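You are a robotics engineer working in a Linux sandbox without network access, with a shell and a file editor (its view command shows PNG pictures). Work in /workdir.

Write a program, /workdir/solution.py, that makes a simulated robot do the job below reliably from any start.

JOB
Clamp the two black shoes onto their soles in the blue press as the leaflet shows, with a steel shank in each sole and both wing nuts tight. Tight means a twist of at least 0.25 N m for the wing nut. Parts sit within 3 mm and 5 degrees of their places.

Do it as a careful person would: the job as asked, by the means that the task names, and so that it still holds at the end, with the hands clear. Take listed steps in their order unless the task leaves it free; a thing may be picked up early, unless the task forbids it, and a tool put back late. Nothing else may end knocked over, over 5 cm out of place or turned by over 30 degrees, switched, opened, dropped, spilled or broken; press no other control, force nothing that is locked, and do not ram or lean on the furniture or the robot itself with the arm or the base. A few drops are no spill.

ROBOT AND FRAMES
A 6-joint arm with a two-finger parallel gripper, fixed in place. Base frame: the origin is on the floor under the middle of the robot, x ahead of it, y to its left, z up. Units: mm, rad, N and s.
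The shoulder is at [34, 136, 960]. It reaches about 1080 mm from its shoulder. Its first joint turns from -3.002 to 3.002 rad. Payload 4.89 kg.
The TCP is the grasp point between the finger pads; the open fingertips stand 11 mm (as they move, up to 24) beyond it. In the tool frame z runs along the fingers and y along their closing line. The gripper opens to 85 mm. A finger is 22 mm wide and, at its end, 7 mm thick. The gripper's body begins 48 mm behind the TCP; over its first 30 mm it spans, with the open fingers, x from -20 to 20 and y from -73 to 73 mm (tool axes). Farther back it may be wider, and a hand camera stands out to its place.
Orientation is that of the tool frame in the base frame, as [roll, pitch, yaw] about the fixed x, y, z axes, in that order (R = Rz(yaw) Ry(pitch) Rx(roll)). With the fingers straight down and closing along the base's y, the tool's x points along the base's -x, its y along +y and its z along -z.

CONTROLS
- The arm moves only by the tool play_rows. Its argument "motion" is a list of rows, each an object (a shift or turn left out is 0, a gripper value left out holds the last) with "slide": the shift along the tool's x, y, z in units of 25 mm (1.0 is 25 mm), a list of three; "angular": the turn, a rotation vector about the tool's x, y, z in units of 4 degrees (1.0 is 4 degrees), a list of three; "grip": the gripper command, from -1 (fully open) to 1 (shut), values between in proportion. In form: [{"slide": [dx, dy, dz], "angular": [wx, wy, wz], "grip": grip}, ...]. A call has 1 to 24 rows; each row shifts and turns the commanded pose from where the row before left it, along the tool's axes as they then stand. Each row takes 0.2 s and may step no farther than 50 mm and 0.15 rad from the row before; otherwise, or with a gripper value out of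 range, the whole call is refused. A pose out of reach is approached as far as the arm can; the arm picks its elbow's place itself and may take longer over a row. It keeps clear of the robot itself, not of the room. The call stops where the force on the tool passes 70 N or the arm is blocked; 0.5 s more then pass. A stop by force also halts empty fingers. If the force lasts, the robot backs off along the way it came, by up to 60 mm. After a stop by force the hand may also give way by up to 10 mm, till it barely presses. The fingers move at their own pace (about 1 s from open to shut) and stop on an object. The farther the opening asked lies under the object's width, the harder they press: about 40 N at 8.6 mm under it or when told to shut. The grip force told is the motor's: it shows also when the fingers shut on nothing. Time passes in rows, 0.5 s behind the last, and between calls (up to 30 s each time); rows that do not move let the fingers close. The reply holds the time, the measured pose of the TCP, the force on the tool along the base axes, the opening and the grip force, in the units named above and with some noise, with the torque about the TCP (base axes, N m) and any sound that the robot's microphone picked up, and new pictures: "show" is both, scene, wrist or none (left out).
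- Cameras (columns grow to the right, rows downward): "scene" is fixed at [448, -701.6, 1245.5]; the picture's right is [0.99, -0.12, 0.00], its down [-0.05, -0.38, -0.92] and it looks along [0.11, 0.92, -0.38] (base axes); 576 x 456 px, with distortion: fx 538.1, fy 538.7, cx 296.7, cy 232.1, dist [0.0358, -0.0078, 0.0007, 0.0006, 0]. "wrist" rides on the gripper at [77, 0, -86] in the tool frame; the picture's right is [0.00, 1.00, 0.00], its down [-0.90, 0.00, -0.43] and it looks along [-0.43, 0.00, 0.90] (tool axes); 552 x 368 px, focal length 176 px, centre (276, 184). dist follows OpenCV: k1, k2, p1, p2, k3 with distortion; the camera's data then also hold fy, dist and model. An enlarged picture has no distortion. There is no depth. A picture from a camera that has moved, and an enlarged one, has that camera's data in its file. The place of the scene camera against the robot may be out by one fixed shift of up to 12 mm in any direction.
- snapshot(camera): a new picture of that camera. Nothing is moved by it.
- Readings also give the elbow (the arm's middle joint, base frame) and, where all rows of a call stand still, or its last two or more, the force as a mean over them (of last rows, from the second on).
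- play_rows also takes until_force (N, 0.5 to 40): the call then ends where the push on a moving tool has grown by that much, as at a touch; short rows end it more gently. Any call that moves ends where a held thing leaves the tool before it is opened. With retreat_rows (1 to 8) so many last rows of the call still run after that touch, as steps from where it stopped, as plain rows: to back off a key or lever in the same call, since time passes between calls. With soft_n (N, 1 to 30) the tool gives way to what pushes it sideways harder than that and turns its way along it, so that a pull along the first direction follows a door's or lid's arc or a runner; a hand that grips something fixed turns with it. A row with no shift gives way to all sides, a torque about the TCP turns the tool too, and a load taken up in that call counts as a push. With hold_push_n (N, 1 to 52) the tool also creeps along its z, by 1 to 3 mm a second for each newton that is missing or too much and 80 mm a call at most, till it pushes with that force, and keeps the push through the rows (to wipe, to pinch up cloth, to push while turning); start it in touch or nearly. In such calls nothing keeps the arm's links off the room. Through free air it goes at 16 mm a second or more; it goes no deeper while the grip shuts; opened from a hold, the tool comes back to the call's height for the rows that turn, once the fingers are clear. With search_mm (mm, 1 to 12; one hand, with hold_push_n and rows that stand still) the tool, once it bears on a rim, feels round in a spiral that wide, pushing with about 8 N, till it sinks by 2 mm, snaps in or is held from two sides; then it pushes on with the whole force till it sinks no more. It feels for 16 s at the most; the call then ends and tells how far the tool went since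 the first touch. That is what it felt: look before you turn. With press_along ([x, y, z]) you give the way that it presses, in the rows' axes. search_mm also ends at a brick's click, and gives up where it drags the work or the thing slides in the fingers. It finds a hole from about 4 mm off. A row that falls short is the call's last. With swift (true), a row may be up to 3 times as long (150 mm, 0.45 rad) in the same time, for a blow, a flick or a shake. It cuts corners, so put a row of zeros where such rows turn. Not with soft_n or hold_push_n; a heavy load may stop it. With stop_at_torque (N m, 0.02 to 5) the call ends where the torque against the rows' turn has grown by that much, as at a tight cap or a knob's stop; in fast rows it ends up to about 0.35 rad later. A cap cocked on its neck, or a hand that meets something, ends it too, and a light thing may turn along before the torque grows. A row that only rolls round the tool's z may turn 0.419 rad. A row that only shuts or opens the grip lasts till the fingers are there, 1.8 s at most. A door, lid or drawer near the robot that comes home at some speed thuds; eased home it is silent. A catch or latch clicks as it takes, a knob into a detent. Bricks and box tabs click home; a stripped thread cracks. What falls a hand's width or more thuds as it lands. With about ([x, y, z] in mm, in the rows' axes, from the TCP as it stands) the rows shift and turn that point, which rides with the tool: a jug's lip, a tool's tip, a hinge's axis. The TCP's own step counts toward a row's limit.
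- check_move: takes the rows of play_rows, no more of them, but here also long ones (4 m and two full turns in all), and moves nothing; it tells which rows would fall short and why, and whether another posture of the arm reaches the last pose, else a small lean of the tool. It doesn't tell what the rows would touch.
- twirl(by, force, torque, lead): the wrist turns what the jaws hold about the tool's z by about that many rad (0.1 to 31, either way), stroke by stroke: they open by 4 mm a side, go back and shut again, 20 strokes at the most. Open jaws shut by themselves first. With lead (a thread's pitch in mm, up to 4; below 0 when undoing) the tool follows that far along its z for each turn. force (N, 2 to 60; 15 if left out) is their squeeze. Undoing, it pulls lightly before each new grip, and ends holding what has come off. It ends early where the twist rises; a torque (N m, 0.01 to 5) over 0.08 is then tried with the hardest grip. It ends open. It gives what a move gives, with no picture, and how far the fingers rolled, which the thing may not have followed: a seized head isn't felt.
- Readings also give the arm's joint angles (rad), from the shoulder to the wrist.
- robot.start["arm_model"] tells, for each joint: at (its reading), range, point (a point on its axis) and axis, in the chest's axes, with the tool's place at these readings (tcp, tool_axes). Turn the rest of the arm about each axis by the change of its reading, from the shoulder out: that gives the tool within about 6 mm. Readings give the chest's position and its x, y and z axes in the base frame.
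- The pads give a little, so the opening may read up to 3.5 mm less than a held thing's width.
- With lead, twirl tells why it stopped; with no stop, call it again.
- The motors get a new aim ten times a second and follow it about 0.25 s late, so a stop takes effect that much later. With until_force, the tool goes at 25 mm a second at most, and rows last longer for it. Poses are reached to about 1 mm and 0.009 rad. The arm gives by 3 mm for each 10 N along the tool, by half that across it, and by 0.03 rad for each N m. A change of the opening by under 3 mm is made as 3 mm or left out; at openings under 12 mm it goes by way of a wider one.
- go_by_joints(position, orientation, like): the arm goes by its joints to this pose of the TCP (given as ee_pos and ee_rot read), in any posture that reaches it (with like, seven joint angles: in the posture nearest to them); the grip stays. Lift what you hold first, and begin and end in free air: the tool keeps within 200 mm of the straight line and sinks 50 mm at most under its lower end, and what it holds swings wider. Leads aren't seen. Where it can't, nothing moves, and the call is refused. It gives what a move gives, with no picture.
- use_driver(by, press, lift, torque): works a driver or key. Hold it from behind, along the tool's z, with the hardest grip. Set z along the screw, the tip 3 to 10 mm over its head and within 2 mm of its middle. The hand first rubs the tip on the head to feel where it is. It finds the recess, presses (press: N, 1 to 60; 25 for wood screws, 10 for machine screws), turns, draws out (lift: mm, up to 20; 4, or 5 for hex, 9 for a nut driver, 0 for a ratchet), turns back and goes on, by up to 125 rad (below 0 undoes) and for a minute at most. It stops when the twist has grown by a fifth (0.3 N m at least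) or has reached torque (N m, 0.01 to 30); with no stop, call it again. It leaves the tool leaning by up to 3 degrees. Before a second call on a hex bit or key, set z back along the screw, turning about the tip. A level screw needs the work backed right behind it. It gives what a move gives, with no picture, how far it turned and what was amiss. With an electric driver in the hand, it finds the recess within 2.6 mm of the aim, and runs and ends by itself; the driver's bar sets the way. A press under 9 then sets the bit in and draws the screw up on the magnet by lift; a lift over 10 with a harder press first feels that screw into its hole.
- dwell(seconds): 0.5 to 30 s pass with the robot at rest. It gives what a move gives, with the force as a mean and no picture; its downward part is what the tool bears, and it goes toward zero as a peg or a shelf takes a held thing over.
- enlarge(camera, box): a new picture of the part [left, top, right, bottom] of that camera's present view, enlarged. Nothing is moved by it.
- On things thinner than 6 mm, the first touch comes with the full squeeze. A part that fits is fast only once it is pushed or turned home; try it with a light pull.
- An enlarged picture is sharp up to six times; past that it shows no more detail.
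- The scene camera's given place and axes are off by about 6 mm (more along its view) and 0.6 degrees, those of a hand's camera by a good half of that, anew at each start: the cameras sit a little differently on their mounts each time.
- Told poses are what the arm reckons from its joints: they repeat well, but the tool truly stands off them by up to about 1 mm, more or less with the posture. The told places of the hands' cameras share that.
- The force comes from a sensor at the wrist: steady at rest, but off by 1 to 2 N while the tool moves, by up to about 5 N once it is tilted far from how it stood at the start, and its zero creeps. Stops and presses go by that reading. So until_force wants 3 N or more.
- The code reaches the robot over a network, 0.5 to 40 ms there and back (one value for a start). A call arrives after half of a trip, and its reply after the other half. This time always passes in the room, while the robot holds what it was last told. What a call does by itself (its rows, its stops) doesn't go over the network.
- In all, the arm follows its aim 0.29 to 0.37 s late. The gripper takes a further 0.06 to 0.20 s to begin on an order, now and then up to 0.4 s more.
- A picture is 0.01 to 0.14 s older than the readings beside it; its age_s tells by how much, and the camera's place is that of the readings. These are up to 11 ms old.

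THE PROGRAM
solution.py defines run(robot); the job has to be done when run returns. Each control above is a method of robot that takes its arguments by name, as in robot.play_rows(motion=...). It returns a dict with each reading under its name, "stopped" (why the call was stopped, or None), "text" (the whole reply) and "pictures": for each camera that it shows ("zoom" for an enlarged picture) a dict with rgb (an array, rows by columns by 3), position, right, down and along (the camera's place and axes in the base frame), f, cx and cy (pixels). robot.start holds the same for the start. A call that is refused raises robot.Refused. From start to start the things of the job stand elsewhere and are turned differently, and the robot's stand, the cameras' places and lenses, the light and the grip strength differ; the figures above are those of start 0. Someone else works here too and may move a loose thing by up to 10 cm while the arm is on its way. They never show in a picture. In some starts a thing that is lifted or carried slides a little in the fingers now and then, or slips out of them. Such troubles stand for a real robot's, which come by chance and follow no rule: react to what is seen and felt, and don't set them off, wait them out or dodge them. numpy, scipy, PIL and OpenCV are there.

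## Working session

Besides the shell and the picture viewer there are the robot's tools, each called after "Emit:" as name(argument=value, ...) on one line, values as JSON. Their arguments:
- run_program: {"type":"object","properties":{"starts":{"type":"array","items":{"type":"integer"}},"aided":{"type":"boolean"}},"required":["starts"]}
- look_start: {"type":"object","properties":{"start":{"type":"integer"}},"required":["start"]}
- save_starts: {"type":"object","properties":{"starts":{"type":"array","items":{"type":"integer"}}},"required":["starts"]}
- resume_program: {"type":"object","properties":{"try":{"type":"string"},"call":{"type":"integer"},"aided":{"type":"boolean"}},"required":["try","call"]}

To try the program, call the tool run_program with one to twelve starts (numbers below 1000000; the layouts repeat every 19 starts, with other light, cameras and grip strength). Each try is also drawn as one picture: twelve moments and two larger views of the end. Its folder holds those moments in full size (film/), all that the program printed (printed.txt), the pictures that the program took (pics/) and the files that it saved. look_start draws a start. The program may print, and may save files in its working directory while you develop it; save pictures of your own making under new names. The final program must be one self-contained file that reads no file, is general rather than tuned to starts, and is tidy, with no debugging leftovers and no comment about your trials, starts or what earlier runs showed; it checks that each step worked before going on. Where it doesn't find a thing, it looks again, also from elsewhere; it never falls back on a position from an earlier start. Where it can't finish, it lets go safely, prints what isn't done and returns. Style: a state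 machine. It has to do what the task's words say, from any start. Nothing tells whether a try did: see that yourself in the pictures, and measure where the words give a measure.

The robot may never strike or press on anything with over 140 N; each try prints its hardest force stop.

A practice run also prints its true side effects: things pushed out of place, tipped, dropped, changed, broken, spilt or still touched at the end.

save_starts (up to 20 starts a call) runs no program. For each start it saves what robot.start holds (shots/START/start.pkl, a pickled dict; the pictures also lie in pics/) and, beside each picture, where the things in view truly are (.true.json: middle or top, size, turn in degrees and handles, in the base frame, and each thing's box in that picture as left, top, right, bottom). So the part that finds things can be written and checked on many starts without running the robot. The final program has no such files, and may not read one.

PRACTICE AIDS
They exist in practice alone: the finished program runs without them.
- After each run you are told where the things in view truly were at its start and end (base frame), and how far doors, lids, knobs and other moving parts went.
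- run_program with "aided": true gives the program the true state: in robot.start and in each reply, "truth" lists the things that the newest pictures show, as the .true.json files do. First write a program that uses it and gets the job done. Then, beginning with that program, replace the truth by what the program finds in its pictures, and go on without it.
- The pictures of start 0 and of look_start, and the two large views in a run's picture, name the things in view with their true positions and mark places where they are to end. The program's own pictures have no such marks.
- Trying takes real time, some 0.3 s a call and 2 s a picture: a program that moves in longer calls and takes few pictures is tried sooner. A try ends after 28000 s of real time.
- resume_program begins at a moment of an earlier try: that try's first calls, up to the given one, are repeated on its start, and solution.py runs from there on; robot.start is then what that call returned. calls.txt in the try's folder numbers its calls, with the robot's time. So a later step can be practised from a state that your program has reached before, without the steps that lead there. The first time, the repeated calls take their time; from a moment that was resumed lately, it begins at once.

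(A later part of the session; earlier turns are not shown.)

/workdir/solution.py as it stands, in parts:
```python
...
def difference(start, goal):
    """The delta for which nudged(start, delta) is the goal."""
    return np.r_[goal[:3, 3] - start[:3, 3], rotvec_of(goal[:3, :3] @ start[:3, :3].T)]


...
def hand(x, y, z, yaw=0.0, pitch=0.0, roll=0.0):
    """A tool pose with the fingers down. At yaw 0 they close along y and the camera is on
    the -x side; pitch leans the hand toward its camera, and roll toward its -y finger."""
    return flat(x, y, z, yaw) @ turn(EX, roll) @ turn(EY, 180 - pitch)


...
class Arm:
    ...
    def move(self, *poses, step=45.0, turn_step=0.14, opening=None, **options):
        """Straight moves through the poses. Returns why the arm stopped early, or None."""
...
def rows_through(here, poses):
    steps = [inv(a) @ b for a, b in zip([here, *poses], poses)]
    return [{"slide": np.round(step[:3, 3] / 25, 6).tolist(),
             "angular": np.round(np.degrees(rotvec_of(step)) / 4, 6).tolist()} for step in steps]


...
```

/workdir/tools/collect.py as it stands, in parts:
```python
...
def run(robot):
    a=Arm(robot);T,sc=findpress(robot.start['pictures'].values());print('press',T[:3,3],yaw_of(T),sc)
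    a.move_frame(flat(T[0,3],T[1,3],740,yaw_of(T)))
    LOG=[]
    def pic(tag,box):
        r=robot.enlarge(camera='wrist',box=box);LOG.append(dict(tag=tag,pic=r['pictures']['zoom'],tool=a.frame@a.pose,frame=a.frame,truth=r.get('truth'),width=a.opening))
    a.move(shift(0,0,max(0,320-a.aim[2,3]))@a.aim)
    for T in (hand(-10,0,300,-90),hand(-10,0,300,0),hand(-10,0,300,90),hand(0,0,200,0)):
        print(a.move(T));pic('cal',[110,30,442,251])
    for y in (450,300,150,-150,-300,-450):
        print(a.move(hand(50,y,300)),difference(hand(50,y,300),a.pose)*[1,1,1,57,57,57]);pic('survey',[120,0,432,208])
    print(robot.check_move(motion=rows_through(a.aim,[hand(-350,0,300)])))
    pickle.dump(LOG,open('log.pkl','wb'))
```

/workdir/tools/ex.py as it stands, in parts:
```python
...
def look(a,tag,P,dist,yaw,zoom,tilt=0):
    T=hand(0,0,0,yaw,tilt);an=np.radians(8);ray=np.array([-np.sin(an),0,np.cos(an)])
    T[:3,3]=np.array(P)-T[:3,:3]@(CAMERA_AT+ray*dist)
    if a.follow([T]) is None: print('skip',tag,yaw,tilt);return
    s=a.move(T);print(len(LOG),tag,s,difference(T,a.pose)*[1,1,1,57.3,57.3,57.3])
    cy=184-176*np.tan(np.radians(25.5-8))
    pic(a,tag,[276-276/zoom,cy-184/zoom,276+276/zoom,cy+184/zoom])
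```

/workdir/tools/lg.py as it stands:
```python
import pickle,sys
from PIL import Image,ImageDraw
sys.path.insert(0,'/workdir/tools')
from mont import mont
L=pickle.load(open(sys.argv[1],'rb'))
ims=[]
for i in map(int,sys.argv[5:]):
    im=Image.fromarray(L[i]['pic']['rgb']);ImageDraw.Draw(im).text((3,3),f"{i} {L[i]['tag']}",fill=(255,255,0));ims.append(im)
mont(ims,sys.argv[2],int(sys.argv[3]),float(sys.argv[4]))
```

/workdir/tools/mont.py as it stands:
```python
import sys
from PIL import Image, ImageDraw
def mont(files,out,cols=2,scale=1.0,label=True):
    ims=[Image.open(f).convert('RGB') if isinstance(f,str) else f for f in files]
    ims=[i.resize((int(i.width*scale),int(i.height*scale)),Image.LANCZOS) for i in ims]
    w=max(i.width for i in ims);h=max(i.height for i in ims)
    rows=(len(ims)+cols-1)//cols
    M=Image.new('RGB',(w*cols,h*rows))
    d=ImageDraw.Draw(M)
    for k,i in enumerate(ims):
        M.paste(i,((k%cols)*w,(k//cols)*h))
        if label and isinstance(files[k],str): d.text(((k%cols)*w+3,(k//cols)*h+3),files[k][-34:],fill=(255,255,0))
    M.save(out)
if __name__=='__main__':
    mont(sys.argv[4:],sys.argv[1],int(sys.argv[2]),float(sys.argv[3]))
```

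Emit:
run_program(starts=[0,7], aided=true)

```text
start 0: the program ran to its end; ended at 27 s after 22 calls; force stops 0; side effects: none; picture: runs/008_start0/film.png
truly, at the start (base frame, mm): left gum cup sole middle [341.0, 546.0, 746.0], turned 45.0 degrees; left black shoe without sole middle [306.0, 667.0, 777.0], turned 48.0 degrees; press saddle middle [204.0, 731.0, 752.0], turned -147.0 degrees; steel shank middle [130.0, 524.0, 759.0], turned -45.0 degrees; press washer middle [190.0, 465.0, 759.0], turned -45.0 degrees; right gum cup sole middle [709.0, 179.0, 746.0], turned 44.0 degrees; right black shoe without sole middle [786.0, 102.0, 777.0], turned 45.0 degrees; press saddle middle [786.0, -93.0, 756.0], turned 53.0 degrees; steel shank middle [585.0, 68.0, 759.0], turned -48.0 degrees; press washer middle [641.0, 5.0, 759.0], turned -48.0 degrees; press beam middle [335.0, 430.0, 749.0], turned 46.0 degrees; wing nut middle [66.0, 598.0, 751.0], turned -28.0 degrees; wing nut middle [699.0, 187.0, 757.0], turned 10.0 degrees
truly, at the end (base frame, mm): left gum cup sole middle [341.0, 546.0, 746.0], turned 45.0 degrees; left black shoe without sole middle [306.0, 667.0, 777.0], turned 48.0 degrees; press saddle middle [204.0, 731.0, 752.0], turned -147.0 degrees; steel shank middle [130.0, 524.0, 759.0], turned -45.0 degrees; press washer middle [190.0, 465.0, 759.0], turned -45.0 degrees; right gum cup sole middle [709.0, 179.0, 746.0], turned 44.0 degrees; right black shoe without sole middle [786.0, 102.0, 777.0], turned 45.0 degrees; press saddle middle [786.0, -93.0, 756.0], turned 53.0 degrees; steel shank middle [585.0, 68.0, 759.0], turned -48.0 degrees; press washer middle [641.0, 5.0, 759.0], turned -48.0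 degrees; press beam middle [335.0, 430.0, 749.0], turned 46.0 degrees; wing nut middle [66.0, 598.0, 751.0], turned -28.0 degrees; wing nut middle [699.0, 187.0, 757.0], turned 10.0 degrees; right saddle rest middle [830.0, 14.0, 766.0], turned 49.0 degrees; heel end flap of the upper middle [844.0, -130.0, 804.0], turned to -0.0 degrees (shut 110.0, open 0.0); far heel flap of the upper middle [898.0, -138.0, 806.0], turned to -0.0 degrees (shut 110.0, open 0.0)
truly, parts that move: heel end flap of the upper turns from 110 (shut) to 0 (open) degrees: -0 at the start, -0 to -0 on the way, -0 at the end; far heel flap of the upper turns from 110 (shut) to 0 (open) degrees: -0 at the start, -0 to -0 on the way, -0 at the end
 None, 'text': 'every row is in reach', 'every row is in reach': '', 'truth': [{'name': 'left gum cup sole', 'centre': [341.0, 546.0, 746.0], 'size': [227.0, 86.0, 12.0], 'yaw': 45.0, 'tilt': 0, 'foot_top_z': [740.0, 752.0]}, {'name': 'left black shoe without sole', 'centre': [306.0, 667.0, 777.0], 'size': [219.0, 78.0, 75.0], 'yaw': 48.0, 'tilt': 0, 'foot_top_z': [740.0, 815.0]}, {'name': 'press saddle', 'centre': [204.0, 731.0, 752.0], 'size': [168.0, 24.0, 62.0], 'yaw': -147.0, 'tilt': 90, 'foot_top_z': [740.0, 764.0]}, {'name': 'steel shank', 'centre': [130.0, 524.0, 759.0], 'size': [76.0, 12.0, 3.0], 'yaw': -45.0, 'tilt': 0, 'foot_top_z': [758.0, 761.0]}, {'name': 'press washer', 'centre': [190.0, 465.0, 759.0], 'size': [26.0, 26.0, 2.0], 'yaw': -45.0, 'tilt': 0, 'foot_top_z': [758.0, 760.0]}, {'name': 'right gum cup sole', 'centre': [709.0, 179.0, 746.0], 'size': [227.0, 86.0, 12.0], 'yaw': 44.0, 'tilt': 0, 'foot_top_z': [740.0, 752.0]}, {'name': 'right black shoe without sole', 'centre': [786.0, 102.0, 777.0], 'size': [219.0, 78.0, 75.0], 'yaw':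 45.0, 'tilt': 0, 'foot_top_z': [740.0, 815.0]}, {'name': 'press saddle', 'centre': [786.0, -93.0, 756.0], 'size': [168.0, 24.0, 62.0], 'yaw': 53.0, 'tilt': 98, 'foot_top_z': [740.0, 773.0]}, {'name': 'steel shank', 'centre': [585.0, 68.0, 759.0], 'size': [76.0, 12.0, 3.0], 'yaw': -48.0, 'tilt': 0, 'foot_top_z': [758.0, 761.0]}, {'name': 'press washer', 'centre': [641.0, 5.0, 759.0], 'size': [26.0, 26.0, 2.0], 'yaw': -48.0, 'tilt': 0, 'foot_top_z': [758.0, 760.0]}, {'name': 'press beam', 'centre': [335.0, 430.0, 749.0], 'size': [262.0, 28.0, 18.0], 'yaw': 46.0, 'tilt': 0, 'foot_top_z': [740.0, 758.0]}, {'name': 'wing nut', 'centre': [66.0, 598.0, 751.0], 'size': [45.0, 20.0, 22.0], 'yaw': -28.0, 'tilt': 0, 'foot_top_z': [740.0, 762.0]}, {'name': 'wing nut', 'centre': [699.0, 187.0, 757.0], 'size': [45.0, 20.0, 22.0], 'yaw': 10.0, 'tilt': 0, 'foot_top_z': [746.0, 769.0]}, {'name': 'right saddle rest', 'centre': [830.0, 14.0, 766.0], 'size': [172.0, 40.0, 52.0], 'yaw': 49.0, 'tilt': 0, 'foot_top_z': [740.0, 792.0]}, {'name': 'heel end flap of the upper', 'centre': [844.0, -130.0, 804.0], 'moves': 'turns', 'axis': [0.71, 0.71, 0.0], 'pivot': [846.0, -131.0, 799.0], 'now': -0.0, 'shut_open': [110.0, 0.0]}, {'name': 'far heel flap of the upper', 'centre': [898.0, -138.0, 806.0], 'moves': 'turns', 'axis': [0.75, -0.66, 0.0], 'pivot': [897.0, -140.0, 799.0], 'now': -0.0, 'shut_open': [110.0, 0.0]}], 'pictures': {}}

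start 7: the program ran to its end; ended at 27 s after 22 calls; force stops 0; side effects: none; picture: runs/008_start7/film.png
truly, at the start (base frame, mm): left gum cup sole middle [412.0, 687.0, 746.0], turned 45.0 degrees; left black shoe without sole middle [337.0, 762.0, 777.0], turned 45.0 degrees; press saddle middle [294.0, 863.0, 757.0], turned -141.0 degrees; steel shank middle [170.0, 699.0, 759.0], turned -44.0 degrees; press washer middle [231.0, 640.0, 759.0], turned -44.0 degrees; right gum cup sole middle [785.0, 326.0, 746.0], turned 45.0 degrees; right black shoe without sole middle [868.0, 256.0, 777.0], turned 45.0 degrees; press saddle middle [967.0, 216.0, 752.0], turned 44.0 degrees; steel shank middle [693.0, 172.0, 759.0], turned -48.0 degrees; press washer middle [750.0, 110.0, 759.0], turned -48.0 degrees; press beam middle [420.0, 580.0, 749.0], turned 45.0 degrees; wing nut middle [208.0, 874.0, 751.0], turned 107.0 degrees; wing nut middle [733.0, 382.0, 751.0], turned 132.0 degrees
truly, at the end (base frame, mm): left gum cup sole middle [412.0, 687.0, 746.0], turned 45.0 degrees; left black shoe without sole middle [337.0, 762.0, 777.0], turned 45.0 degrees; press saddle middle [294.0, 863.0, 757.0], turned -141.0 degrees; steel shank middle [170.0, 699.0, 759.0], turned -44.0 degrees; press washer middle [231.0, 640.0, 759.0], turned -44.0 degrees; right gum cup sole middle [785.0, 326.0, 746.0], turned 45.0 degrees; right black shoe without sole middle [868.0, 256.0, 777.0], turned 45.0 degrees; press saddle middle [967.0, 216.0, 752.0], turned 44.0 degrees; steel shank middle [693.0, 172.0, 759.0], turned -48.0 degrees; press washer middle [750.0, 110.0, 759.0], turned -48.0 degrees; press beam middle [420.0, 580.0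, 749.0], turned 45.0 degrees; wing nut middle [208.0, 874.0, 751.0], turned 107.0 degrees; wing nut middle [733.0, 382.0, 751.0], turned 132.0 degrees; right saddle rest middle [888.0, 166.0, 766.0], turned 45.0 degrees; heel end flap of the upper middle [915.0, 11.0, 804.0], turned to -0.0 degrees (shut 110.0, open 0.0); far heel flap of the upper middle [969.0, 3.0, 806.0], turned to -0.0 degrees (shut 110.0, open 0.0)
truly, parts that move: far heel flap of the upper turns from 110 (shut) to 0 (open) degrees: -0 at the start, -0 to -0 on the way, -0 at the end; heel end flap of the upper turns from 110 (shut) to 0 (open) degrees: -0 at the start, -0 to -0 on the way, -0 at the end
ed': None, 'text': 'every row is in reach', 'every row is in reach': '', 'truth': [{'name': 'left gum cup sole', 'centre': [412.0, 687.0, 746.0], 'size': [227.0, 86.0, 12.0], 'yaw': 45.0, 'tilt': 0, 'foot_top_z': [740.0, 752.0]}, {'name': 'left black shoe without sole', 'centre': [337.0, 762.0, 777.0], 'size': [219.0, 78.0, 75.0], 'yaw': 45.0, 'tilt': 0, 'foot_top_z': [740.0, 815.0]}, {'name': 'press saddle', 'centre': [294.0, 863.0, 757.0], 'size': [168.0, 24.0, 62.0], 'yaw': -141.0, 'tilt': 99, 'foot_top_z': [740.0, 773.0]}, {'name': 'steel shank', 'centre': [170.0, 699.0, 759.0], 'size': [76.0, 12.0, 3.0], 'yaw': -44.0, 'tilt': 0, 'foot_top_z': [758.0, 761.0]}, {'name': 'press washer', 'centre': [231.0, 640.0, 759.0], 'size': [26.0, 26.0, 2.0], 'yaw': -44.0, 'tilt': 0, 'foot_top_z': [758.0, 760.0]}, {'name': 'right gum cup sole', 'centre': [785.0, 326.0, 746.0], 'size': [227.0, 86.0, 12.0], 'yaw': 45.0, 'tilt': 0, 'foot_top_z': [740.0, 752.0]}, {'name': 'right black shoe without sole', 'centre': [868.0, 256.0, 777.0], 'size': [219.0, 78.0, 75.0], 'yaw': 45.0, 'tilt': 0, 'foot_top_z': [740.0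, 815.0]}, {'name': 'press saddle', 'centre': [967.0, 216.0, 752.0], 'size': [168.0, 24.0, 62.0], 'yaw': 44.0, 'tilt': 90, 'foot_top_z': [740.0, 764.0]}, {'name': 'steel shank', 'centre': [693.0, 172.0, 759.0], 'size': [76.0, 12.0, 3.0], 'yaw': -48.0, 'tilt': 0, 'foot_top_z': [758.0, 761.0]}, {'name': 'press washer', 'centre': [750.0, 110.0, 759.0], 'size': [26.0, 26.0, 2.0], 'yaw': -48.0, 'tilt': 0, 'foot_top_z': [758.0, 760.0]}, {'name': 'press beam', 'centre': [420.0, 580.0, 749.0], 'size': [262.0, 28.0, 18.0], 'yaw': 45.0, 'tilt': 0, 'foot_top_z': [740.0, 758.0]}, {'name': 'wing nut', 'centre': [208.0, 874.0, 751.0], 'size': [45.0, 20.0, 22.0], 'yaw': 107.0, 'tilt': 0, 'foot_top_z': [740.0, 762.0]}, {'name': 'wing nut', 'centre': [733.0, 382.0, 751.0], 'size': [45.0, 20.0, 22.0], 'yaw': 132.0, 'tilt': 0, 'foot_top_z': [740.0, 762.0]}, {'name': 'right saddle rest', 'centre': [888.0, 166.0, 766.0], 'size': [172.0, 40.0, 52.0], 'yaw': 45.0, 'tilt': 0, 'foot_top_z': [740.0, 792.0]}, {'name': 'heel end flap of the upper', 'centre': [915.0, 11.0, 804.0], 'moves': 'turns', 'axis': [0.71, 0.71, 0.0], 'pivot': [916.0, 10.0, 799.0], 'now': -0.0, 'shut_open': [110.0, 0.0]}, {'name': 'far heel flap of the upper', 'centre': [969.0, 3.0, 806.0], 'moves': 'turns', 'axis': [0.75, -0.66, 0.0], 'pivot': [967.0, 1.0, 799.0], 'now': -0.0, 'shut_open': [110.0, 0.0]}], 'pictures': {}}
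```

```bash
cd /workdir && cut -c1-200 runs/008_start0/printed.txt; cut -c1-200 runs/008_start7/printed.txt; python3 tools/lg.py runs/008_start7/log.pkl v/a.png 3 0.8 0 1 2 3 4 5 6 7 8 9; grep -i -B1 -A1 short runs/00[4-7]*/printed.txt | cut -c1-400 | head -20
```

```text
press [482.11 316.41  -1.37] 45.238827119111704 0.8575485824169653
None
None
None
None
None [-0.05  0.64 -0.6  -0.09  0.11 -0.06]
None [-0.46  0.24 -0.2   0.09 -0.11 -0.06]
None [-0.67  0.19  0.5   0.09 -0.28  0.  ]
None [-0.65 -0.19  0.6   0.09 -0.28  0.06]
None [ 0.   -0.24  0.2   0.09 -0.28  0.  ]
None [-0.76  0.42  0.5   0.09 -0.28  0.06]
{'stopped': None, 'text': 'every row is in reach', 'every row is in reach': '', 'truth': [{'name': 'left gum cup sole', 'centre': [341.0, 546.0, 746.0], 'size': [227.0, 86.0, 12.0], 'yaw': 45.0, 'tilt
press [550.52 461.18  -3.89] 44.559127265048026 0.7928367228236345
None
None
None
None
None [-1.22  1.91 -0.6  -0.32 -0.    0.22]
None [ 0.44  0.1   0.8  -0.02 -0.    0.22]
None [ 0.12 -0.45  0.6   0.09  0.    0.22]
None [ 0.3   0.44 -0.1  -0.02 -0.    0.22]
None [-0.74  0.31  1.1   0.15 -0.11 -0.29]
None [-0.71 -0.31  0.6   0.03 -0.23 -0.29]
{'stopped': None, 'text': 'every row is in reach', 'every row is in reach': '', 'truth': [{'name': 'left gum cup sole', 'centre': [412.0, 687.0, 746.0], 'size': [227.0, 86.0, 12.0], 'yaw': 45.0, 'tilt
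```

View /workdir/v/a.png

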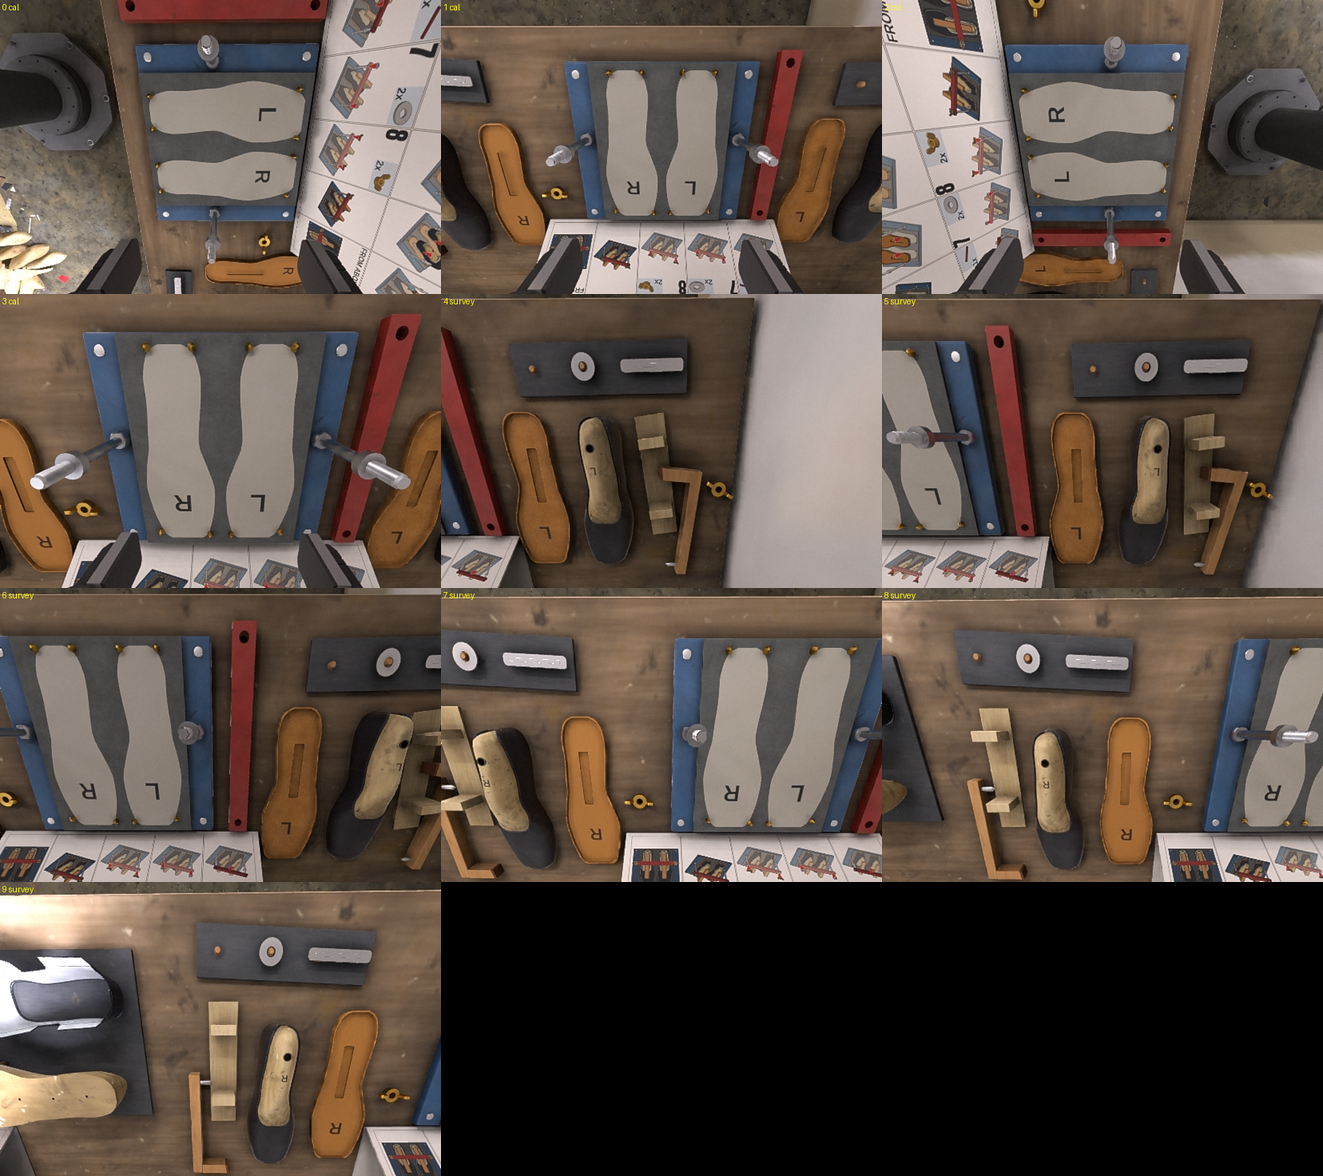

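```bash
cd /workdir && grep -il "short\|reach" runs/00[1-7]*/*.txt; grep -ih "short\|reach" runs/00[1-7]*/*.txt | cut -c1-400 | head; python3 -c "
import pickle
L=pickle.load(open('runs/008_start7/log.pkl','rb'))
for l in L: print(l['pic']['rgb'].shape,l['pic']['f'],l['pic'].get('age_s'))"
```

```text
(368, 552, 3) 292.4 0.075
(368, 552, 3) 292.4 0.087
(368, 552, 3) 292.4 0.088
(368, 552, 3) 292.4 0.1
(368, 552, 3) 311.2 0.102
(368, 552, 3) 311.2 0.086
(368, 552, 3) 311.2 0.094
(368, 552, 3) 311.2 0.082
(368, 552, 3) 311.2 0.099
(368, 552, 3) 311.2 0.073
```

```bash
cd /workdir && python3 - <<'E'
s=open('tools/collect.py').read()
s=s.replace("print(a.move(T));","a.move(T);").replace("print(a.move(hand(50,y,300)),difference(hand(50,y,300),a.pose)*[1,1,1,57,57,57]);","a.move(hand(50,y,300));")
s=s.replace("    print(robot.check_move(motion=rows_through(a.aim,[hand(-350,0,300)])))\n","""    with open('reach.txt','w') as f:
        for P in [hand(-70,0,300),hand(-70,0,40),hand(-150,0,20),hand(-150,176,20),hand(-150,-176,20),hand(200,520,20),hand(200,-560,20),hand(200,520,250),hand(200,-560,250),hand(300,500,20),hand(300,-500,20)]:
            print(P[:3,3],(a.frame@P)[:3,3],robot.check_move(motion=rows_through(a.aim,[hand(0,0,300),P]))['text'],file=f)
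""")
open('tools/collect.py','w').write(s)
E
cat src/*.py tools/collect.py > solution.py
```

```text
(no output)
```

Emit:
run_program(starts=[1,2,3,4,5,6,8,9,10], aided=true)

```text
start 1: the program ran to its end; ended at 29 s after 32 calls; force stops 0; side effects: none; picture: runs/009_start1/film.png
truly, at the start (base frame, mm): left gum cup sole middle [412.0, 617.0, 746.0], turned 45.0 degrees; left black shoe without sole middle [332.0, 682.0, 777.0], turned 47.0 degrees; press saddle middle [181.0, 693.0, 752.0], turned -142.0 degrees; steel shank middle [201.0, 595.0, 759.0], turned -45.0 degrees; press washer middle [261.0, 536.0, 759.0], turned -45.0 degrees; right gum cup sole middle [776.0, 253.0, 746.0], turned 45.0 degrees; right black shoe without sole middle [864.0, 189.0, 777.0], turned 49.0 degrees; press saddle middle [981.0, 79.0, 753.0], turned -143.0 degrees; steel shank middle [639.0, 125.0, 759.0], turned -44.0 degrees; press washer middle [700.0, 67.0, 759.0], turned -44.0 degrees; press beam middle [420.0, 509.0, 749.0], turned 45.0 degrees; wing nut middle [325.0, 522.0, 758.0], turned -89.0 degrees; wing nut middle [665.0, 205.0, 751.0], turned -105.0 degrees; right hardware board middle [687.0, 79.0, 752.0], turned -44.0 degrees
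truly, at the end (base frame, mm): left gum cup sole middle [412.0, 617.0, 746.0], turned 45.0 degrees; left black shoe without sole middle [332.0, 682.0, 777.0], turned 47.0 degrees; press saddle middle [181.0, 693.0, 752.0], turned -142.0 degrees; steel shank middle [201.0, 595.0, 759.0], turned -45.0 degrees; press washer middle [261.0, 536.0, 759.0], turned -45.0 degrees; right gum cup sole middle [776.0, 253.0, 746.0], turned 45.0 degrees; right black shoe without sole middle [864.0, 189.0, 777.0], turned 49.0 degrees; press saddle middle [981.0, 79.0, 753.0], turned -143.0 degrees; steel shank middle [639.0, 125.0, 759.0], turned -44.0 degrees; press washer middle [700.0, 67.0, 759.0], turned -44.0 degrees; press beam middle [420.0, 509.0, 749.0], turned 45.0 degrees; wing nut middle [325.0, 522.0, 758.0], turned -89.0 degrees; wing nut middle [665.0, 205.0, 751.0], turned -105.0 degrees; right saddle rest middle [908.0, 90.0, 766.0], turned 56.0 degrees; heel end flap of the upper middle [915.0, -59.0, 804.0], turned to -0.0 degrees (shut 110.0, open 0.0); far heel flap of the upper middle [969.0, -68.0, 806.0], turned to -0.0 degrees (shut 110.0, open 0.0)
truly, parts that move: far heel flap of the upper turns from 110 (shut) to 0 (open) degrees: -0 at the start, -0 to -0 on the way, -0 at the end; near heel flap of the upper turns from 110 (shut) to 0 (open) degrees: -0 at the start, -0 to -0 on the way, -0 at the end; heel end flap of the upper turns from 110 (shut) to 0 (open) degrees: -0 at the start, -0 to -0 on the way, -0 at the end
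press [557.87 392.82  -3.59] 45.184800110534916 0.847820624268915

start 2: the program ran to its end; ended at 29 s after 32 calls; force stops 0; side effects: none; picture: runs/009_start2/film.png
truly, at the start (base frame, mm): left gum cup sole middle [270.0, 617.0, 746.0], turned 45.0 degrees; left black shoe without sole middle [200.0, 694.0, 777.0], turned 48.0 degrees; press saddle middle [76.0, 722.0, 752.0], turned -130.0 degrees; steel shank middle [58.0, 584.0, 759.0], turned -47.0 degrees; press washer middle [116.0, 522.0, 759.0], turned -47.0 degrees; right gum cup sole middle [634.0, 253.0, 746.0], turned 45.0 degrees; right black shoe without sole middle [702.0, 175.0, 777.0], turned 46.0 degrees; press saddle middle [709.0, -23.0, 752.0], turned 38.0 degrees; steel shank middle [484.0, 152.0, 759.0], turned -46.0 degrees; press washer middle [543.0, 91.0, 759.0], turned -46.0 degrees; press beam middle [278.0, 509.0, 749.0], turned 45.0 degrees; wing nut middle [251.0, 599.0, 757.0], turned 165.0 degrees; wing nut middle [633.0, 6.0, 751.0], turned -125.0 degrees; left hardware board middle [103.0, 535.0, 752.0], turned -47.0 degrees; left saddle rest middle [113.0, 729.0, 766.0], turned 45.0 degrees; leaflet middle [567.0, 550.0, 873.0], turned -45.0 degrees
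truly, at the end (base frame, mm): left gum cup sole middle [270.0, 617.0, 746.0], turned 45.0 degrees; left black shoe without sole middle [200.0, 694.0, 777.0], turned 48.0 degrees; right gum cup sole middle [634.0, 253.0, 746.0], turned 45.0 degrees; right black shoe without sole middle [702.0, 175.0, 777.0], turned 46.0 degrees; press saddle middle [709.0, -23.0, 752.0], turned 38.0 degrees; steel shank middle [484.0, 152.0, 759.0], turned -46.0 degrees; press washer middle [543.0, 91.0, 759.0], turned -46.0 degrees; press beam middle [278.0, 509.0, 749.0], turned 45.0 degrees; wing nut middle [633.0, 6.0, 751.0], turned -125.0 degrees; right saddle rest middle [746.0, 95.0, 766.0], turned 45.0 degrees; heel end flap of the upper middle [774.0, -59.0, 804.0], turned to -0.0 degrees (shut 110.0, open 0.0); far heel flap of the upper middle [828.0, -68.0, 806.0], turned to -0.0 degrees (shut 110.0, open 0.0); near heel flap of the upper middle [783.0, -113.0, 806.0], turned to -0.0 degrees (shut 110.0, open 0.0); drilled beech last middle [937.0, -68.0, 795.0], turned -45.0 degrees; far waist flap of the upper middle [889.0, -119.0, 806.0], turned to -0.0 degrees (shut 110.0, open 0.0); near waist flap of the upper middle [836.0, -171.0, 806.0], turned to -0.0 degrees (shut 110.0, open 0.0)
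truly, parts that move: heel end flap of the upper turns from 110 (shut) to 0 (open) degrees: -0 at the start, -0 to -0 on the way, -0 at the end; far heel flap of the upper turns from 110 (shut) to 0 (open) degrees: -0 at the start, -0 to -0 on the way, -0 at the end; near heel flap of the upper turns from 110 (shut) to 0 (open) degrees: -0 at the start, -0 to -0 on the way, -0 at the end; far waist flap of the upper turns from 110 (shut) to 0 (open) degrees: -0 at the start, -0 to -0 on the way, -0 at the end; near waist flap of the upper turns from 110 (shut) to 0 (open) degrees: -0 at the start, -0 to -0 on the way, -0 at the end
press [408.79 391.11  -2.87] 45.30461658380542 0.7741211210332675

start 3: the program ran to its end; ended at 28 s after 32 calls; force stops 0; side effects: none; picture: runs/009_start3/film.png
truly, at the start (base frame, mm): left gum cup sole middle [278.0, 560.0, 746.0], turned 45.0 degrees; left black shoe without sole middle [207.0, 642.0, 777.0], turned 44.0 degrees; press saddle middle [54.0, 684.0, 752.0], turned -150.0 degrees; steel shank middle [60.0, 524.0, 759.0], turned -45.0 degrees; press washer middle [119.0, 465.0, 759.0], turned -45.0 degrees; right gum cup sole middle [634.0, 182.0, 746.0], turned 45.0 degrees; right black shoe without sole middle [709.0, 107.0, 777.0], turned 45.0 degrees; press saddle middle [788.0, 14.0, 759.0], turned -30.0 degrees; steel shank middle [502.0, 76.0, 759.0], turned -47.0 degrees; press washer middle [559.0, 15.0, 759.0], turned -47.0 degrees; press beam middle [278.0, 439.0, 749.0], turned 45.0 degrees; wing nut middle [275.0, 549.0, 757.0], turned -170.0 degrees; wing nut middle [715.0, -96.0, 751.0], turned 92.0 degrees; leaflet middle [567.0, 479.0, 873.0], turned -45.0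 degrees; left hardware board middle [106.0, 478.0, 752.0], turned -45.0 degrees
truly, at the end (base frame, mm): left gum cup sole middle [278.0, 560.0, 746.0], turned 45.0 degrees; left black shoe without sole middle [207.0, 642.0, 777.0], turned 44.0 degrees; press saddle middle [54.0, 684.0, 752.0], turned -150.0 degrees; right gum cup sole middle [634.0, 182.0, 746.0], turned 45.0 degrees; right black shoe without sole middle [709.0, 107.0, 777.0], turned 45.0 degrees; press saddle middle [788.0, 14.0, 759.0], turned -30.0 degrees; steel shank middle [502.0, 76.0, 759.0], turned -47.0 degrees; press washer middle [559.0, 15.0, 759.0], turned -47.0 degrees; press beam middle [278.0, 439.0, 749.0], turned 45.0 degrees; wing nut middle [715.0, -96.0, 751.0], turned 92.0 degrees; right saddle rest middle [746.0, 24.0, 766.0], turned 45.0 degrees; heel end flap of the upper middle [774.0, -130.0, 804.0], turned to -0.0 degrees (shut 110.0, open 0.0); far heel flap of the upper middle [828.0, -138.0, 806.0], turned to -0.0 degrees (shut 110.0, open 0.0); near heel flap of the upper middle [783.0, -184.0, 806.0], turned to -0.0 degrees (shut 110.0, open 0.0); drilled beech last middle [937.0, -139.0, 795.0], turned -45.0 degrees; far waist flap of the upper middle [889.0, -190.0, 806.0], turned to -0.0 degrees (shut 110.0, open 0.0)
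truly, parts that move: heel end flap of the upper turns from 110 (shut) to 0 (open) degrees: -0 at the start, -0 to -0 on the way, -0 at the end; far heel flap of the upper turns from 110 (shut) to 0 (open) degrees: -0 at the start, -0 to -0 on the way, -0 at the end; near heel flap of the upper turns from 110 (shut) to 0 (open) degrees: -0 at the start, -0 to -0 on the way, -0 at the end; far waist flap of the upper turns from 110 (shut) to 0 (open) degrees: -0 at the start, -0 to -0 on the way, -0 at the end
press [414.6  323.89 -11.28] 44.99535593762588 0.7502338512063372

start 4: the program ran to its end; ended at 26 s after 32 calls; force stops 0; side effects: none; picture: runs/009_start4/film.png
truly, at the start (base frame, mm): left gum cup sole middle [270.0, 546.0, 746.0], turned 45.0 degrees; left black shoe without sole middle [192.0, 618.0, 777.0], turned 43.0 degrees; press saddle middle [36.0, 701.0, 752.0], turned 41.0 degrees; steel shank middle [60.0, 524.0, 759.0], turned -45.0 degrees; press washer middle [119.0, 465.0, 759.0], turned -45.0 degrees; right gum cup sole middle [634.0, 182.0, 746.0], turned 45.0 degrees; right black shoe without sole middle [712.0, 112.0, 777.0], turned 41.0 degrees; press saddle middle [822.0, 61.0, 752.0], turned 53.0 degrees; steel shank middle [534.0, 45.0, 759.0], turned -45.0 degrees; press washer middle [593.0, -15.0, 759.0], turned -45.0 degrees; press beam middle [278.0, 439.0, 749.0], turned 45.0 degrees; wing nut middle [57.0, 453.0, 751.0], turned 159.0 degrees; wing nut middle [453.0, 86.0, 751.0], turned -11.0 degrees; leaflet middle [567.0, 479.0, 873.0], turned -45.0 degrees; left hardware board middle [106.0, 478.0, 752.0], turned -45.0 degrees; left saddle rest middle [113.0, 658.0, 766.0],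 turned 45.0 degrees
truly, at the end (base frame, mm): left gum cup sole middle [270.0, 546.0, 746.0], turned 45.0 degrees; left black shoe without sole middle [192.0, 618.0, 777.0], turned 43.0 degrees; right gum cup sole middle [634.0, 182.0, 746.0], turned 45.0 degrees; right black shoe without sole middle [712.0, 112.0, 777.0], turned 41.0 degrees; press saddle middle [822.0, 61.0, 752.0], turned 53.0 degrees; steel shank middle [534.0, 45.0, 759.0], turned -45.0 degrees; press washer middle [593.0, -15.0, 759.0], turned -45.0 degrees; press beam middle [278.0, 439.0, 749.0], turned 45.0 degrees; wing nut middle [453.0, 86.0, 751.0], turned -11.0 degrees; right saddle rest middle [746.0, 24.0, 766.0], turned 45.0 degrees; heel end flap of the upper middle [774.0, -130.0, 804.0], turned to -0.0 degrees (shut 110.0, open 0.0); far heel flap of the upper middle [828.0, -138.0, 806.0], turned to -0.0 degrees (shut 110.0, open 0.0); near heel flap of the upper middle [783.0, -184.0, 806.0], turned to -0.0 degrees (shut 110.0, open 0.0); drilled beech last middle [937.0, -139.0, 795.0], turned -45.0 degrees; right hardware board middle [581.0, -2.0, 752.0], turned -45.0 degrees; far waist flap of the upper middle [889.0, -190.0, 806.0], turned to -0.0 degrees (shut 110.0, open 0.0)
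truly, parts that move: heel end flap of the upper turns from 110 (shut) to 0 (open) degrees: -0 at the start, -0 to -0 on the way, -0 at the end; far heel flap of the upper turns from 110 (shut) to 0 (open) degrees: -0 at the start, -0 to -0 on the way, -0 at the end; near heel flap of the upper turns from 110 (shut) to 0 (open) degrees: -0 at the start, -0 to -0 on the way, -0 at the end; far waist flap of the upper turns from 110 (shut) to 0 (open) degrees: -0 at the start, -0 to -0 on the way, -0 at the end
press [406.68 315.65  -7.65] 45.485613904205046 0.8519463252633247

start 5: the program ran to its end; ended at 28 s after 32 calls; force stops 0; side effects: none; picture: runs/009_start5/film.png
truly, at the start (base frame, mm): left gum cup sole middle [341.0, 758.0, 746.0], turned 45.0 degrees; left black shoe without sole middle [266.0, 833.0, 777.0], turned 45.0 degrees; press saddle middle [231.0, 950.0, 758.0], turned 5.0 degrees; steel shank middle [130.0, 736.0, 759.0], turned -45.0 degrees; press washer middle [190.0, 677.0, 759.0], turned -45.0 degrees; right gum cup sole middle [705.0, 394.0, 746.0], turned 45.0 degrees; right black shoe without sole middle [796.0, 331.0, 777.0], turned 46.0 degrees; press saddle middle [855.0, 223.0, 752.0], turned 34.0 degrees; steel shank middle [594.0, 243.0, 759.0], turned -44.0 degrees; press washer middle [654.0, 184.0, 759.0], turned -44.0 degrees; press beam middle [345.0, 642.0, 749.0], turned 46.0 degrees; wing nut middle [97.0, 885.0, 751.0], turned -152.0 degrees; wing nut middle [651.0, 454.0, 751.0], turned 98.0 degrees; left hardware board middle [177.0, 690.0, 752.0], turned -45.0 degrees
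truly, at the end (base frame, mm): left gum cup sole middle [341.0, 758.0, 746.0], turned 45.0 degrees; left black shoe without sole middle [266.0, 833.0, 777.0], turned 45.0 degrees; press saddle middle [231.0, 950.0, 758.0], turned 5.0 degrees; right gum cup sole middle [705.0, 394.0, 746.0], turned 45.0 degrees; right black shoe without sole middle [796.0, 331.0, 777.0], turned 46.0 degrees; press saddle middle [855.0, 223.0, 752.0], turned 34.0 degrees; steel shank middle [594.0, 243.0, 759.0], turned -44.0 degrees; press washer middle [654.0, 184.0, 759.0], turned -44.0 degrees; press beam middle [345.0, 642.0, 749.0], turned 46.0 degrees; wing nut middle [651.0, 454.0, 751.0], turned 98.0 degrees; right saddle rest middle [817.0, 237.0, 766.0], turned 45.0 degrees; heel end flap of the upper middle [844.0, 82.0, 804.0], turned to -0.0 degrees (shut 110.0, open 0.0); far heel flap of the upper middle [898.0, 74.0, 806.0], turned to -0.0 degrees (shut 110.0, open 0.0); near heel flap of the upper middle [853.0, 28.0, 806.0], turned to -0.0 degrees (shut 110.0, open 0.0); drilled beech last middle [1008.0, 73.0, 795.0], turned -45.0 degrees; right hardware board middle [641.0, 197.0, 752.0], turned -44.0 degrees
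truly, parts that move: heel end flap of the upper turns from 110 (shut) to 0 (open) degrees: -0 at the start, -0 to -0 on the way, -0 at the end; far heel flap of the upper turns from 110 (shut) to 0 (open) degrees: -0 at the start, -0 to -0 on the way, -0 at the end; near heel flap of the upper turns from 110 (shut) to 0 (open) degrees: -0 at the start, -0 to -0 on the way, -0 at the end
press [469.8  542.32   6.92] 45.090295843062094 0.8135326591965432

start 6: the program ran to its end; ended at 26 s after 32 calls; force stops 0; side effects: none; picture: runs/009_start6/film.png
truly, at the start (base frame, mm): left gum cup sole middle [199.0, 617.0, 746.0], turned 45.0 degrees; left black shoe without sole middle [129.0, 691.0, 777.0], turned 48.0 degrees; press saddle middle [10.0, 761.0, 757.0], turned -137.0 degrees; steel shank middle [-11.0, 595.0, 759.0], turned -45.0 degrees; press washer middle [48.0, 536.0, 759.0], turned -45.0 degrees; right gum cup sole middle [563.0, 253.0, 746.0], turned 45.0 degrees; right black shoe without sole middle [644.0, 188.0, 777.0], turned 44.0 degrees; press saddle middle [738.0, 121.0, 752.0], turned 77.0 degrees; steel shank middle [424.0, 134.0, 759.0], turned -45.0 degrees; press washer middle [483.0, 74.0, 759.0], turned -45.0 degrees; press beam middle [203.0, 505.0, 749.0], turned 46.0 degrees; wing nut middle [59.0, 454.0, 751.0], turned 129.0 degrees; wing nut middle [605.0, -23.0, 751.0], turned -20.0 degrees; leaflet middle [497.0, 550.0, 873.0], turned -45.0 degrees
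truly, at the end (base frame, mm): left gum cup sole middle [199.0, 617.0, 746.0], turned 45.0 degrees; left black shoe without sole middle [129.0, 691.0, 777.0], turned 48.0 degrees; press saddle middle [10.0, 761.0, 757.0], turned -137.0 degrees; right gum cup sole middle [563.0, 253.0, 746.0], turned 45.0 degrees; right black shoe without sole middle [644.0, 188.0, 777.0], turned 44.0 degrees; press saddle middle [738.0, 121.0, 752.0], turned 77.0 degrees; steel shank middle [424.0, 134.0, 759.0], turned -45.0 degrees; press washer middle [483.0, 74.0, 759.0], turned -45.0 degrees; press beam middle [203.0, 505.0, 749.0], turned 46.0 degrees; wing nut middle [59.0, 454.0, 751.0], turned 129.0 degrees; wing nut middle [605.0, -23.0, 751.0], turned -20.0 degrees; right saddle rest middle [676.0, 95.0, 766.0], turned 45.0 degrees; heel end flap of the upper middle [703.0, -59.0, 804.0], turned to -0.0 degrees (shut 110.0, open 0.0); far heel flap of the upper middle [757.0, -68.0, 806.0], turned to -0.0 degrees (shut 110.0, open 0.0); near heel flap of the upper middle [712.0, -113.0, 806.0], turned to -0.0 degrees (shut 110.0, open 0.0); drilled beech last middle [866.0, -68.0, 795.0], turned -45.0 degrees
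truly, parts that move: heel end flap of the upper turns from 110 (shut) to 0 (open) degrees: -0 at the start, -0 to -0 on the way, -0 at the end; far heel flap of the upper turns from 110 (shut) to 0 (open) degrees: -0 at the start, -0 to -0 on the way, -0 at the end; near heel flap of the upper turns from 110 (shut) to 0 (open) degrees: -0 at the start, -0 to -0 on the way, -0 at the end
press [337.28 385.41  -0.93] 45.09144608657386 0.838861998549091

start 8: the program ran to its end; ended at 27 s after 32 calls; force stops 0; side effects: none; picture: runs/009_start8/film.png
truly, at the start (base frame, mm): left gum cup sole middle [374.0, 593.0, 746.0], turned 45.0 degrees; left black shoe without sole middle [292.0, 653.0, 777.0], turned 45.0 degrees; press saddle middle [311.0, 827.0, 752.0], turned 24.0 degrees; steel shank middle [156.0, 560.0, 759.0], turned -48.0 degrees; press washer middle [212.0, 497.0, 759.0], turned -48.0 degrees; right gum cup sole middle [740.0, 217.0, 746.0], turned 45.0 degrees; right black shoe without sole middle [822.0, 143.0, 777.0], turned 44.0 degrees; press saddle middle [969.0, 82.0, 752.0], turned -134.0 degrees; steel shank middle [625.0, 100.0, 759.0], turned -45.0 degrees; press washer middle [685.0, 41.0, 759.0], turned -45.0 degrees; press beam middle [378.0, 475.0, 749.0], turned 46.0 degrees; wing nut middle [361.0, 568.0, 757.0], turned 3.0 degrees; wing nut middle [601.0, 205.0, 751.0], turned -17.0 degrees
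truly, at the end (base frame, mm): left gum cup sole middle [374.0, 593.0, 746.0], turned 45.0 degrees; left black shoe without sole middle [292.0, 653.0, 777.0], turned 45.0 degrees; press saddle middle [311.0, 827.0, 752.0], turned 24.0 degrees; steel shank middle [156.0, 560.0, 759.0], turned -48.0 degrees; press washer middle [212.0, 497.0, 759.0], turned -48.0 degrees; right gum cup sole middle [740.0, 217.0, 746.0], turned 45.0 degrees; right black shoe without sole middle [822.0, 143.0, 777.0], turned 44.0 degrees; press saddle middle [969.0, 82.0, 752.0], turned -134.0 degrees; steel shank middle [625.0, 100.0, 759.0], turned -45.0 degrees; press washer middle [685.0, 41.0, 759.0], turned -45.0 degrees; press beam middle [378.0, 475.0, 749.0], turned 46.0 degrees; wing nut middle [361.0, 568.0, 757.0], turned 3.0 degrees; wing nut middle [601.0, 205.0, 751.0], turned -17.0 degrees; right saddle rest middle [852.0, 60.0, 766.0], turned 45.0 degrees; heel end flap of the upper middle [880.0, -95.0, 804.0], turned to -0.0 degrees (shut 110.0, open 0.0); far heel flap of the upper middle [934.0, -103.0, 806.0], turned to -0.0 degrees (shut 110.0, open 0.0)
truly, parts that move: far heel flap of the upper turns from 110 (shut) to 0 (open) degrees: -0 at the start, -0 to -0 on the way, -0 at the end; heel end flap of the upper turns from 110 (shut) to 0 (open) degrees: -0 at the start, -0 to -0 on the way, -0 at the end
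press [512.72 354.41   0.19] 44.97757935320931 0.8746257367915943

start 9: the program ran to its end; ended at 29 s after 32 calls; force stops 0; side effects: none; picture: runs/009_start9/film.png
truly, at the start (base frame, mm): left gum cup sole middle [643.0, 349.0, 746.0], turned 2.0 degrees; left black shoe without sole middle [627.0, 451.0, 777.0], turned 0.0 degrees; press saddle middle [678.0, 564.0, 757.0], turned -16.0 degrees; steel shank middle [459.0, 495.0, 759.0], turned -92.0 degrees; press washer middle [456.0, 411.0, 759.0], turned -92.0 degrees; right gum cup sole middle [627.0, -170.0, 746.0], turned 0.0 degrees; right black shoe without sole middle [627.0, -276.0, 777.0], turned 0.0 degrees; press saddle middle [568.0, -417.0, 759.0], turned -111.0 degrees; steel shank middle [454.0, -174.0, 759.0], turned -92.0 degrees; press washer middle [451.0, -258.0, 759.0], turned -92.0 degrees; press beam middle [555.0, 265.0, 749.0], turned 0.0 degrees; wing nut middle [421.0, 55.0, 751.0], turned -90.0 degrees; wing nut middle [700.0, -166.0, 757.0], turned 70.0 degrees; left hardware board middle [457.0, 429.0, 752.0], turned -92.0 degrees
truly, at the end (base frame, mm): left gum cup sole middle [643.0, 349.0, 746.0], turned 2.0 degrees; left black shoe without sole middle [627.0, 451.0, 777.0], turned 0.0 degrees; press saddle middle [678.0, 564.0, 757.0], turned -16.0 degrees; steel shank middle [459.0, 495.0, 759.0], turned -92.0 degrees; press washer middle [456.0, 411.0, 759.0], turned -92.0 degrees; right gum cup sole middle [627.0, -170.0, 746.0], turned 0.0 degrees; right black shoe without sole middle [627.0, -276.0, 777.0], turned 0.0 degrees; press saddle middle [568.0, -417.0, 759.0], turned -111.0 degrees; steel shank middle [454.0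, -174.0, 759.0], turned -92.0 degrees; press washer middle [451.0, -258.0, 759.0], turned -92.0 degrees; press beam middle [555.0, 265.0, 749.0], turned 0.0 degrees; wing nut middle [421.0, 55.0, 751.0], turned -90.0 degrees; wing nut middle [700.0, -166.0, 757.0], turned 70.0 degrees; right saddle rest middle [595.0, -360.0, 766.0], turned 0.0 degrees; heel end flap of the upper middle [505.0, -489.0, 804.0], turned to -0.0 degrees (shut 110.0, open 0.0); far heel flap of the upper middle [537.0, -533.0, 806.0], turned to -0.0 degrees (shut 110.0, open 0.0)
truly, parts that move: far heel flap of the upper turns from 110 (shut) to 0 (open) degrees: -0 at the start, -0 to -0 on the way, -0 at the end; near heel flap of the upper turns from 110 (shut) to 0 (open) degrees: -0 at the start, -0 to -0 on the way, -0 at the end; heel end flap of the upper turns from 110 (shut) to 0 (open) degrees: -0 at the start, -0 to -0 on the way, -0 at the end
press [559.15  88.01   3.78] 0.04335405382578027 0.7186703208056308

start 10: the program ran to its end; ended at 26 s after 32 calls; force stops 0; side effects: none; picture: runs/009_start10/film.png
truly, at the start (base frame, mm): left gum cup sole middle [341.0, 687.0, 746.0], turned 45.0 degrees; left black shoe without sole middle [264.0, 764.0, 777.0], turned 48.0 degrees; press saddle middle [160.0, 846.0, 752.0], turned -143.0 degrees; steel shank middle [130.0, 666.0, 759.0], turned -45.0 degrees; press washer middle [190.0, 606.0, 759.0], turned -45.0 degrees; right gum cup sole middle [705.0, 323.0, 746.0], turned 45.0 degrees; right black shoe without sole middle [793.0, 262.0, 777.0], turned 45.0 degrees; press saddle middle [873.0, 182.0, 756.0], turned -31.0 degrees; steel shank middle [583.0, 192.0, 759.0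], turned -47.0 degrees; press washer middle [640.0, 130.0, 759.0], turned -47.0 degrees; press beam middle [349.0, 580.0, 749.0], turned 45.0 degrees; wing nut middle [309.0, 664.0, 757.0], turned -18.0 degrees; wing nut middle [538.0, 267.0, 751.0], turned -43.0 degrees; right hardware board middle [628.0, 143.0, 752.0], turned -47.0 degrees
truly, at the end (base frame, mm): left gum cup sole middle [341.0, 687.0, 746.0], turned 45.0 degrees; left black shoe without sole middle [264.0, 764.0, 777.0], turned 48.0 degrees; press saddle middle [160.0, 846.0, 752.0], turned -143.0 degrees; steel shank middle [130.0, 666.0, 759.0], turned -45.0 degrees; press washer middle [190.0, 606.0, 759.0], turned -45.0 degrees; right gum cup sole middle [705.0, 323.0, 746.0], turned 45.0 degrees; right black shoe without sole middle [793.0, 262.0, 777.0], turned 45.0 degrees; press saddle middle [873.0, 182.0, 756.0], turned -31.0 degrees; steel shank middle [583.0, 192.0, 759.0], turned -47.0 degrees; press washer middle [640.0, 130.0, 759.0], turned -47.0 degrees; press beam middle [349.0, 580.0, 749.0], turned 45.0 degrees; wing nut middle [309.0, 664.0, 757.0], turned -18.0 degrees; wing nut middle [538.0, 267.0, 751.0], turned -43.0 degrees; right saddle rest middle [817.0, 166.0, 766.0], turned 45.0 degrees; heel end flap of the upper middle [844.0, 11.0, 804.0], turned to -0.0 degrees (shut 110.0, open 0.0); far heel flap of the upper middle [898.0, 3.0, 806.0], turned to -0.0 degrees (shut 110.0, open 0.0)
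truly, parts that move: heel end flap of the upper turns from 110 (shut) to 0 (open) degrees: -0 at the start, -0 to -0 on the way, -0 at the end; far heel flap of the upper turns from 110 (shut) to 0 (open) degrees: -0 at the start, -0 to -0 on the way, -0 at the end
press [478.28 458.7   -5.21] 45.29392230905714 0.7895792193880339
```

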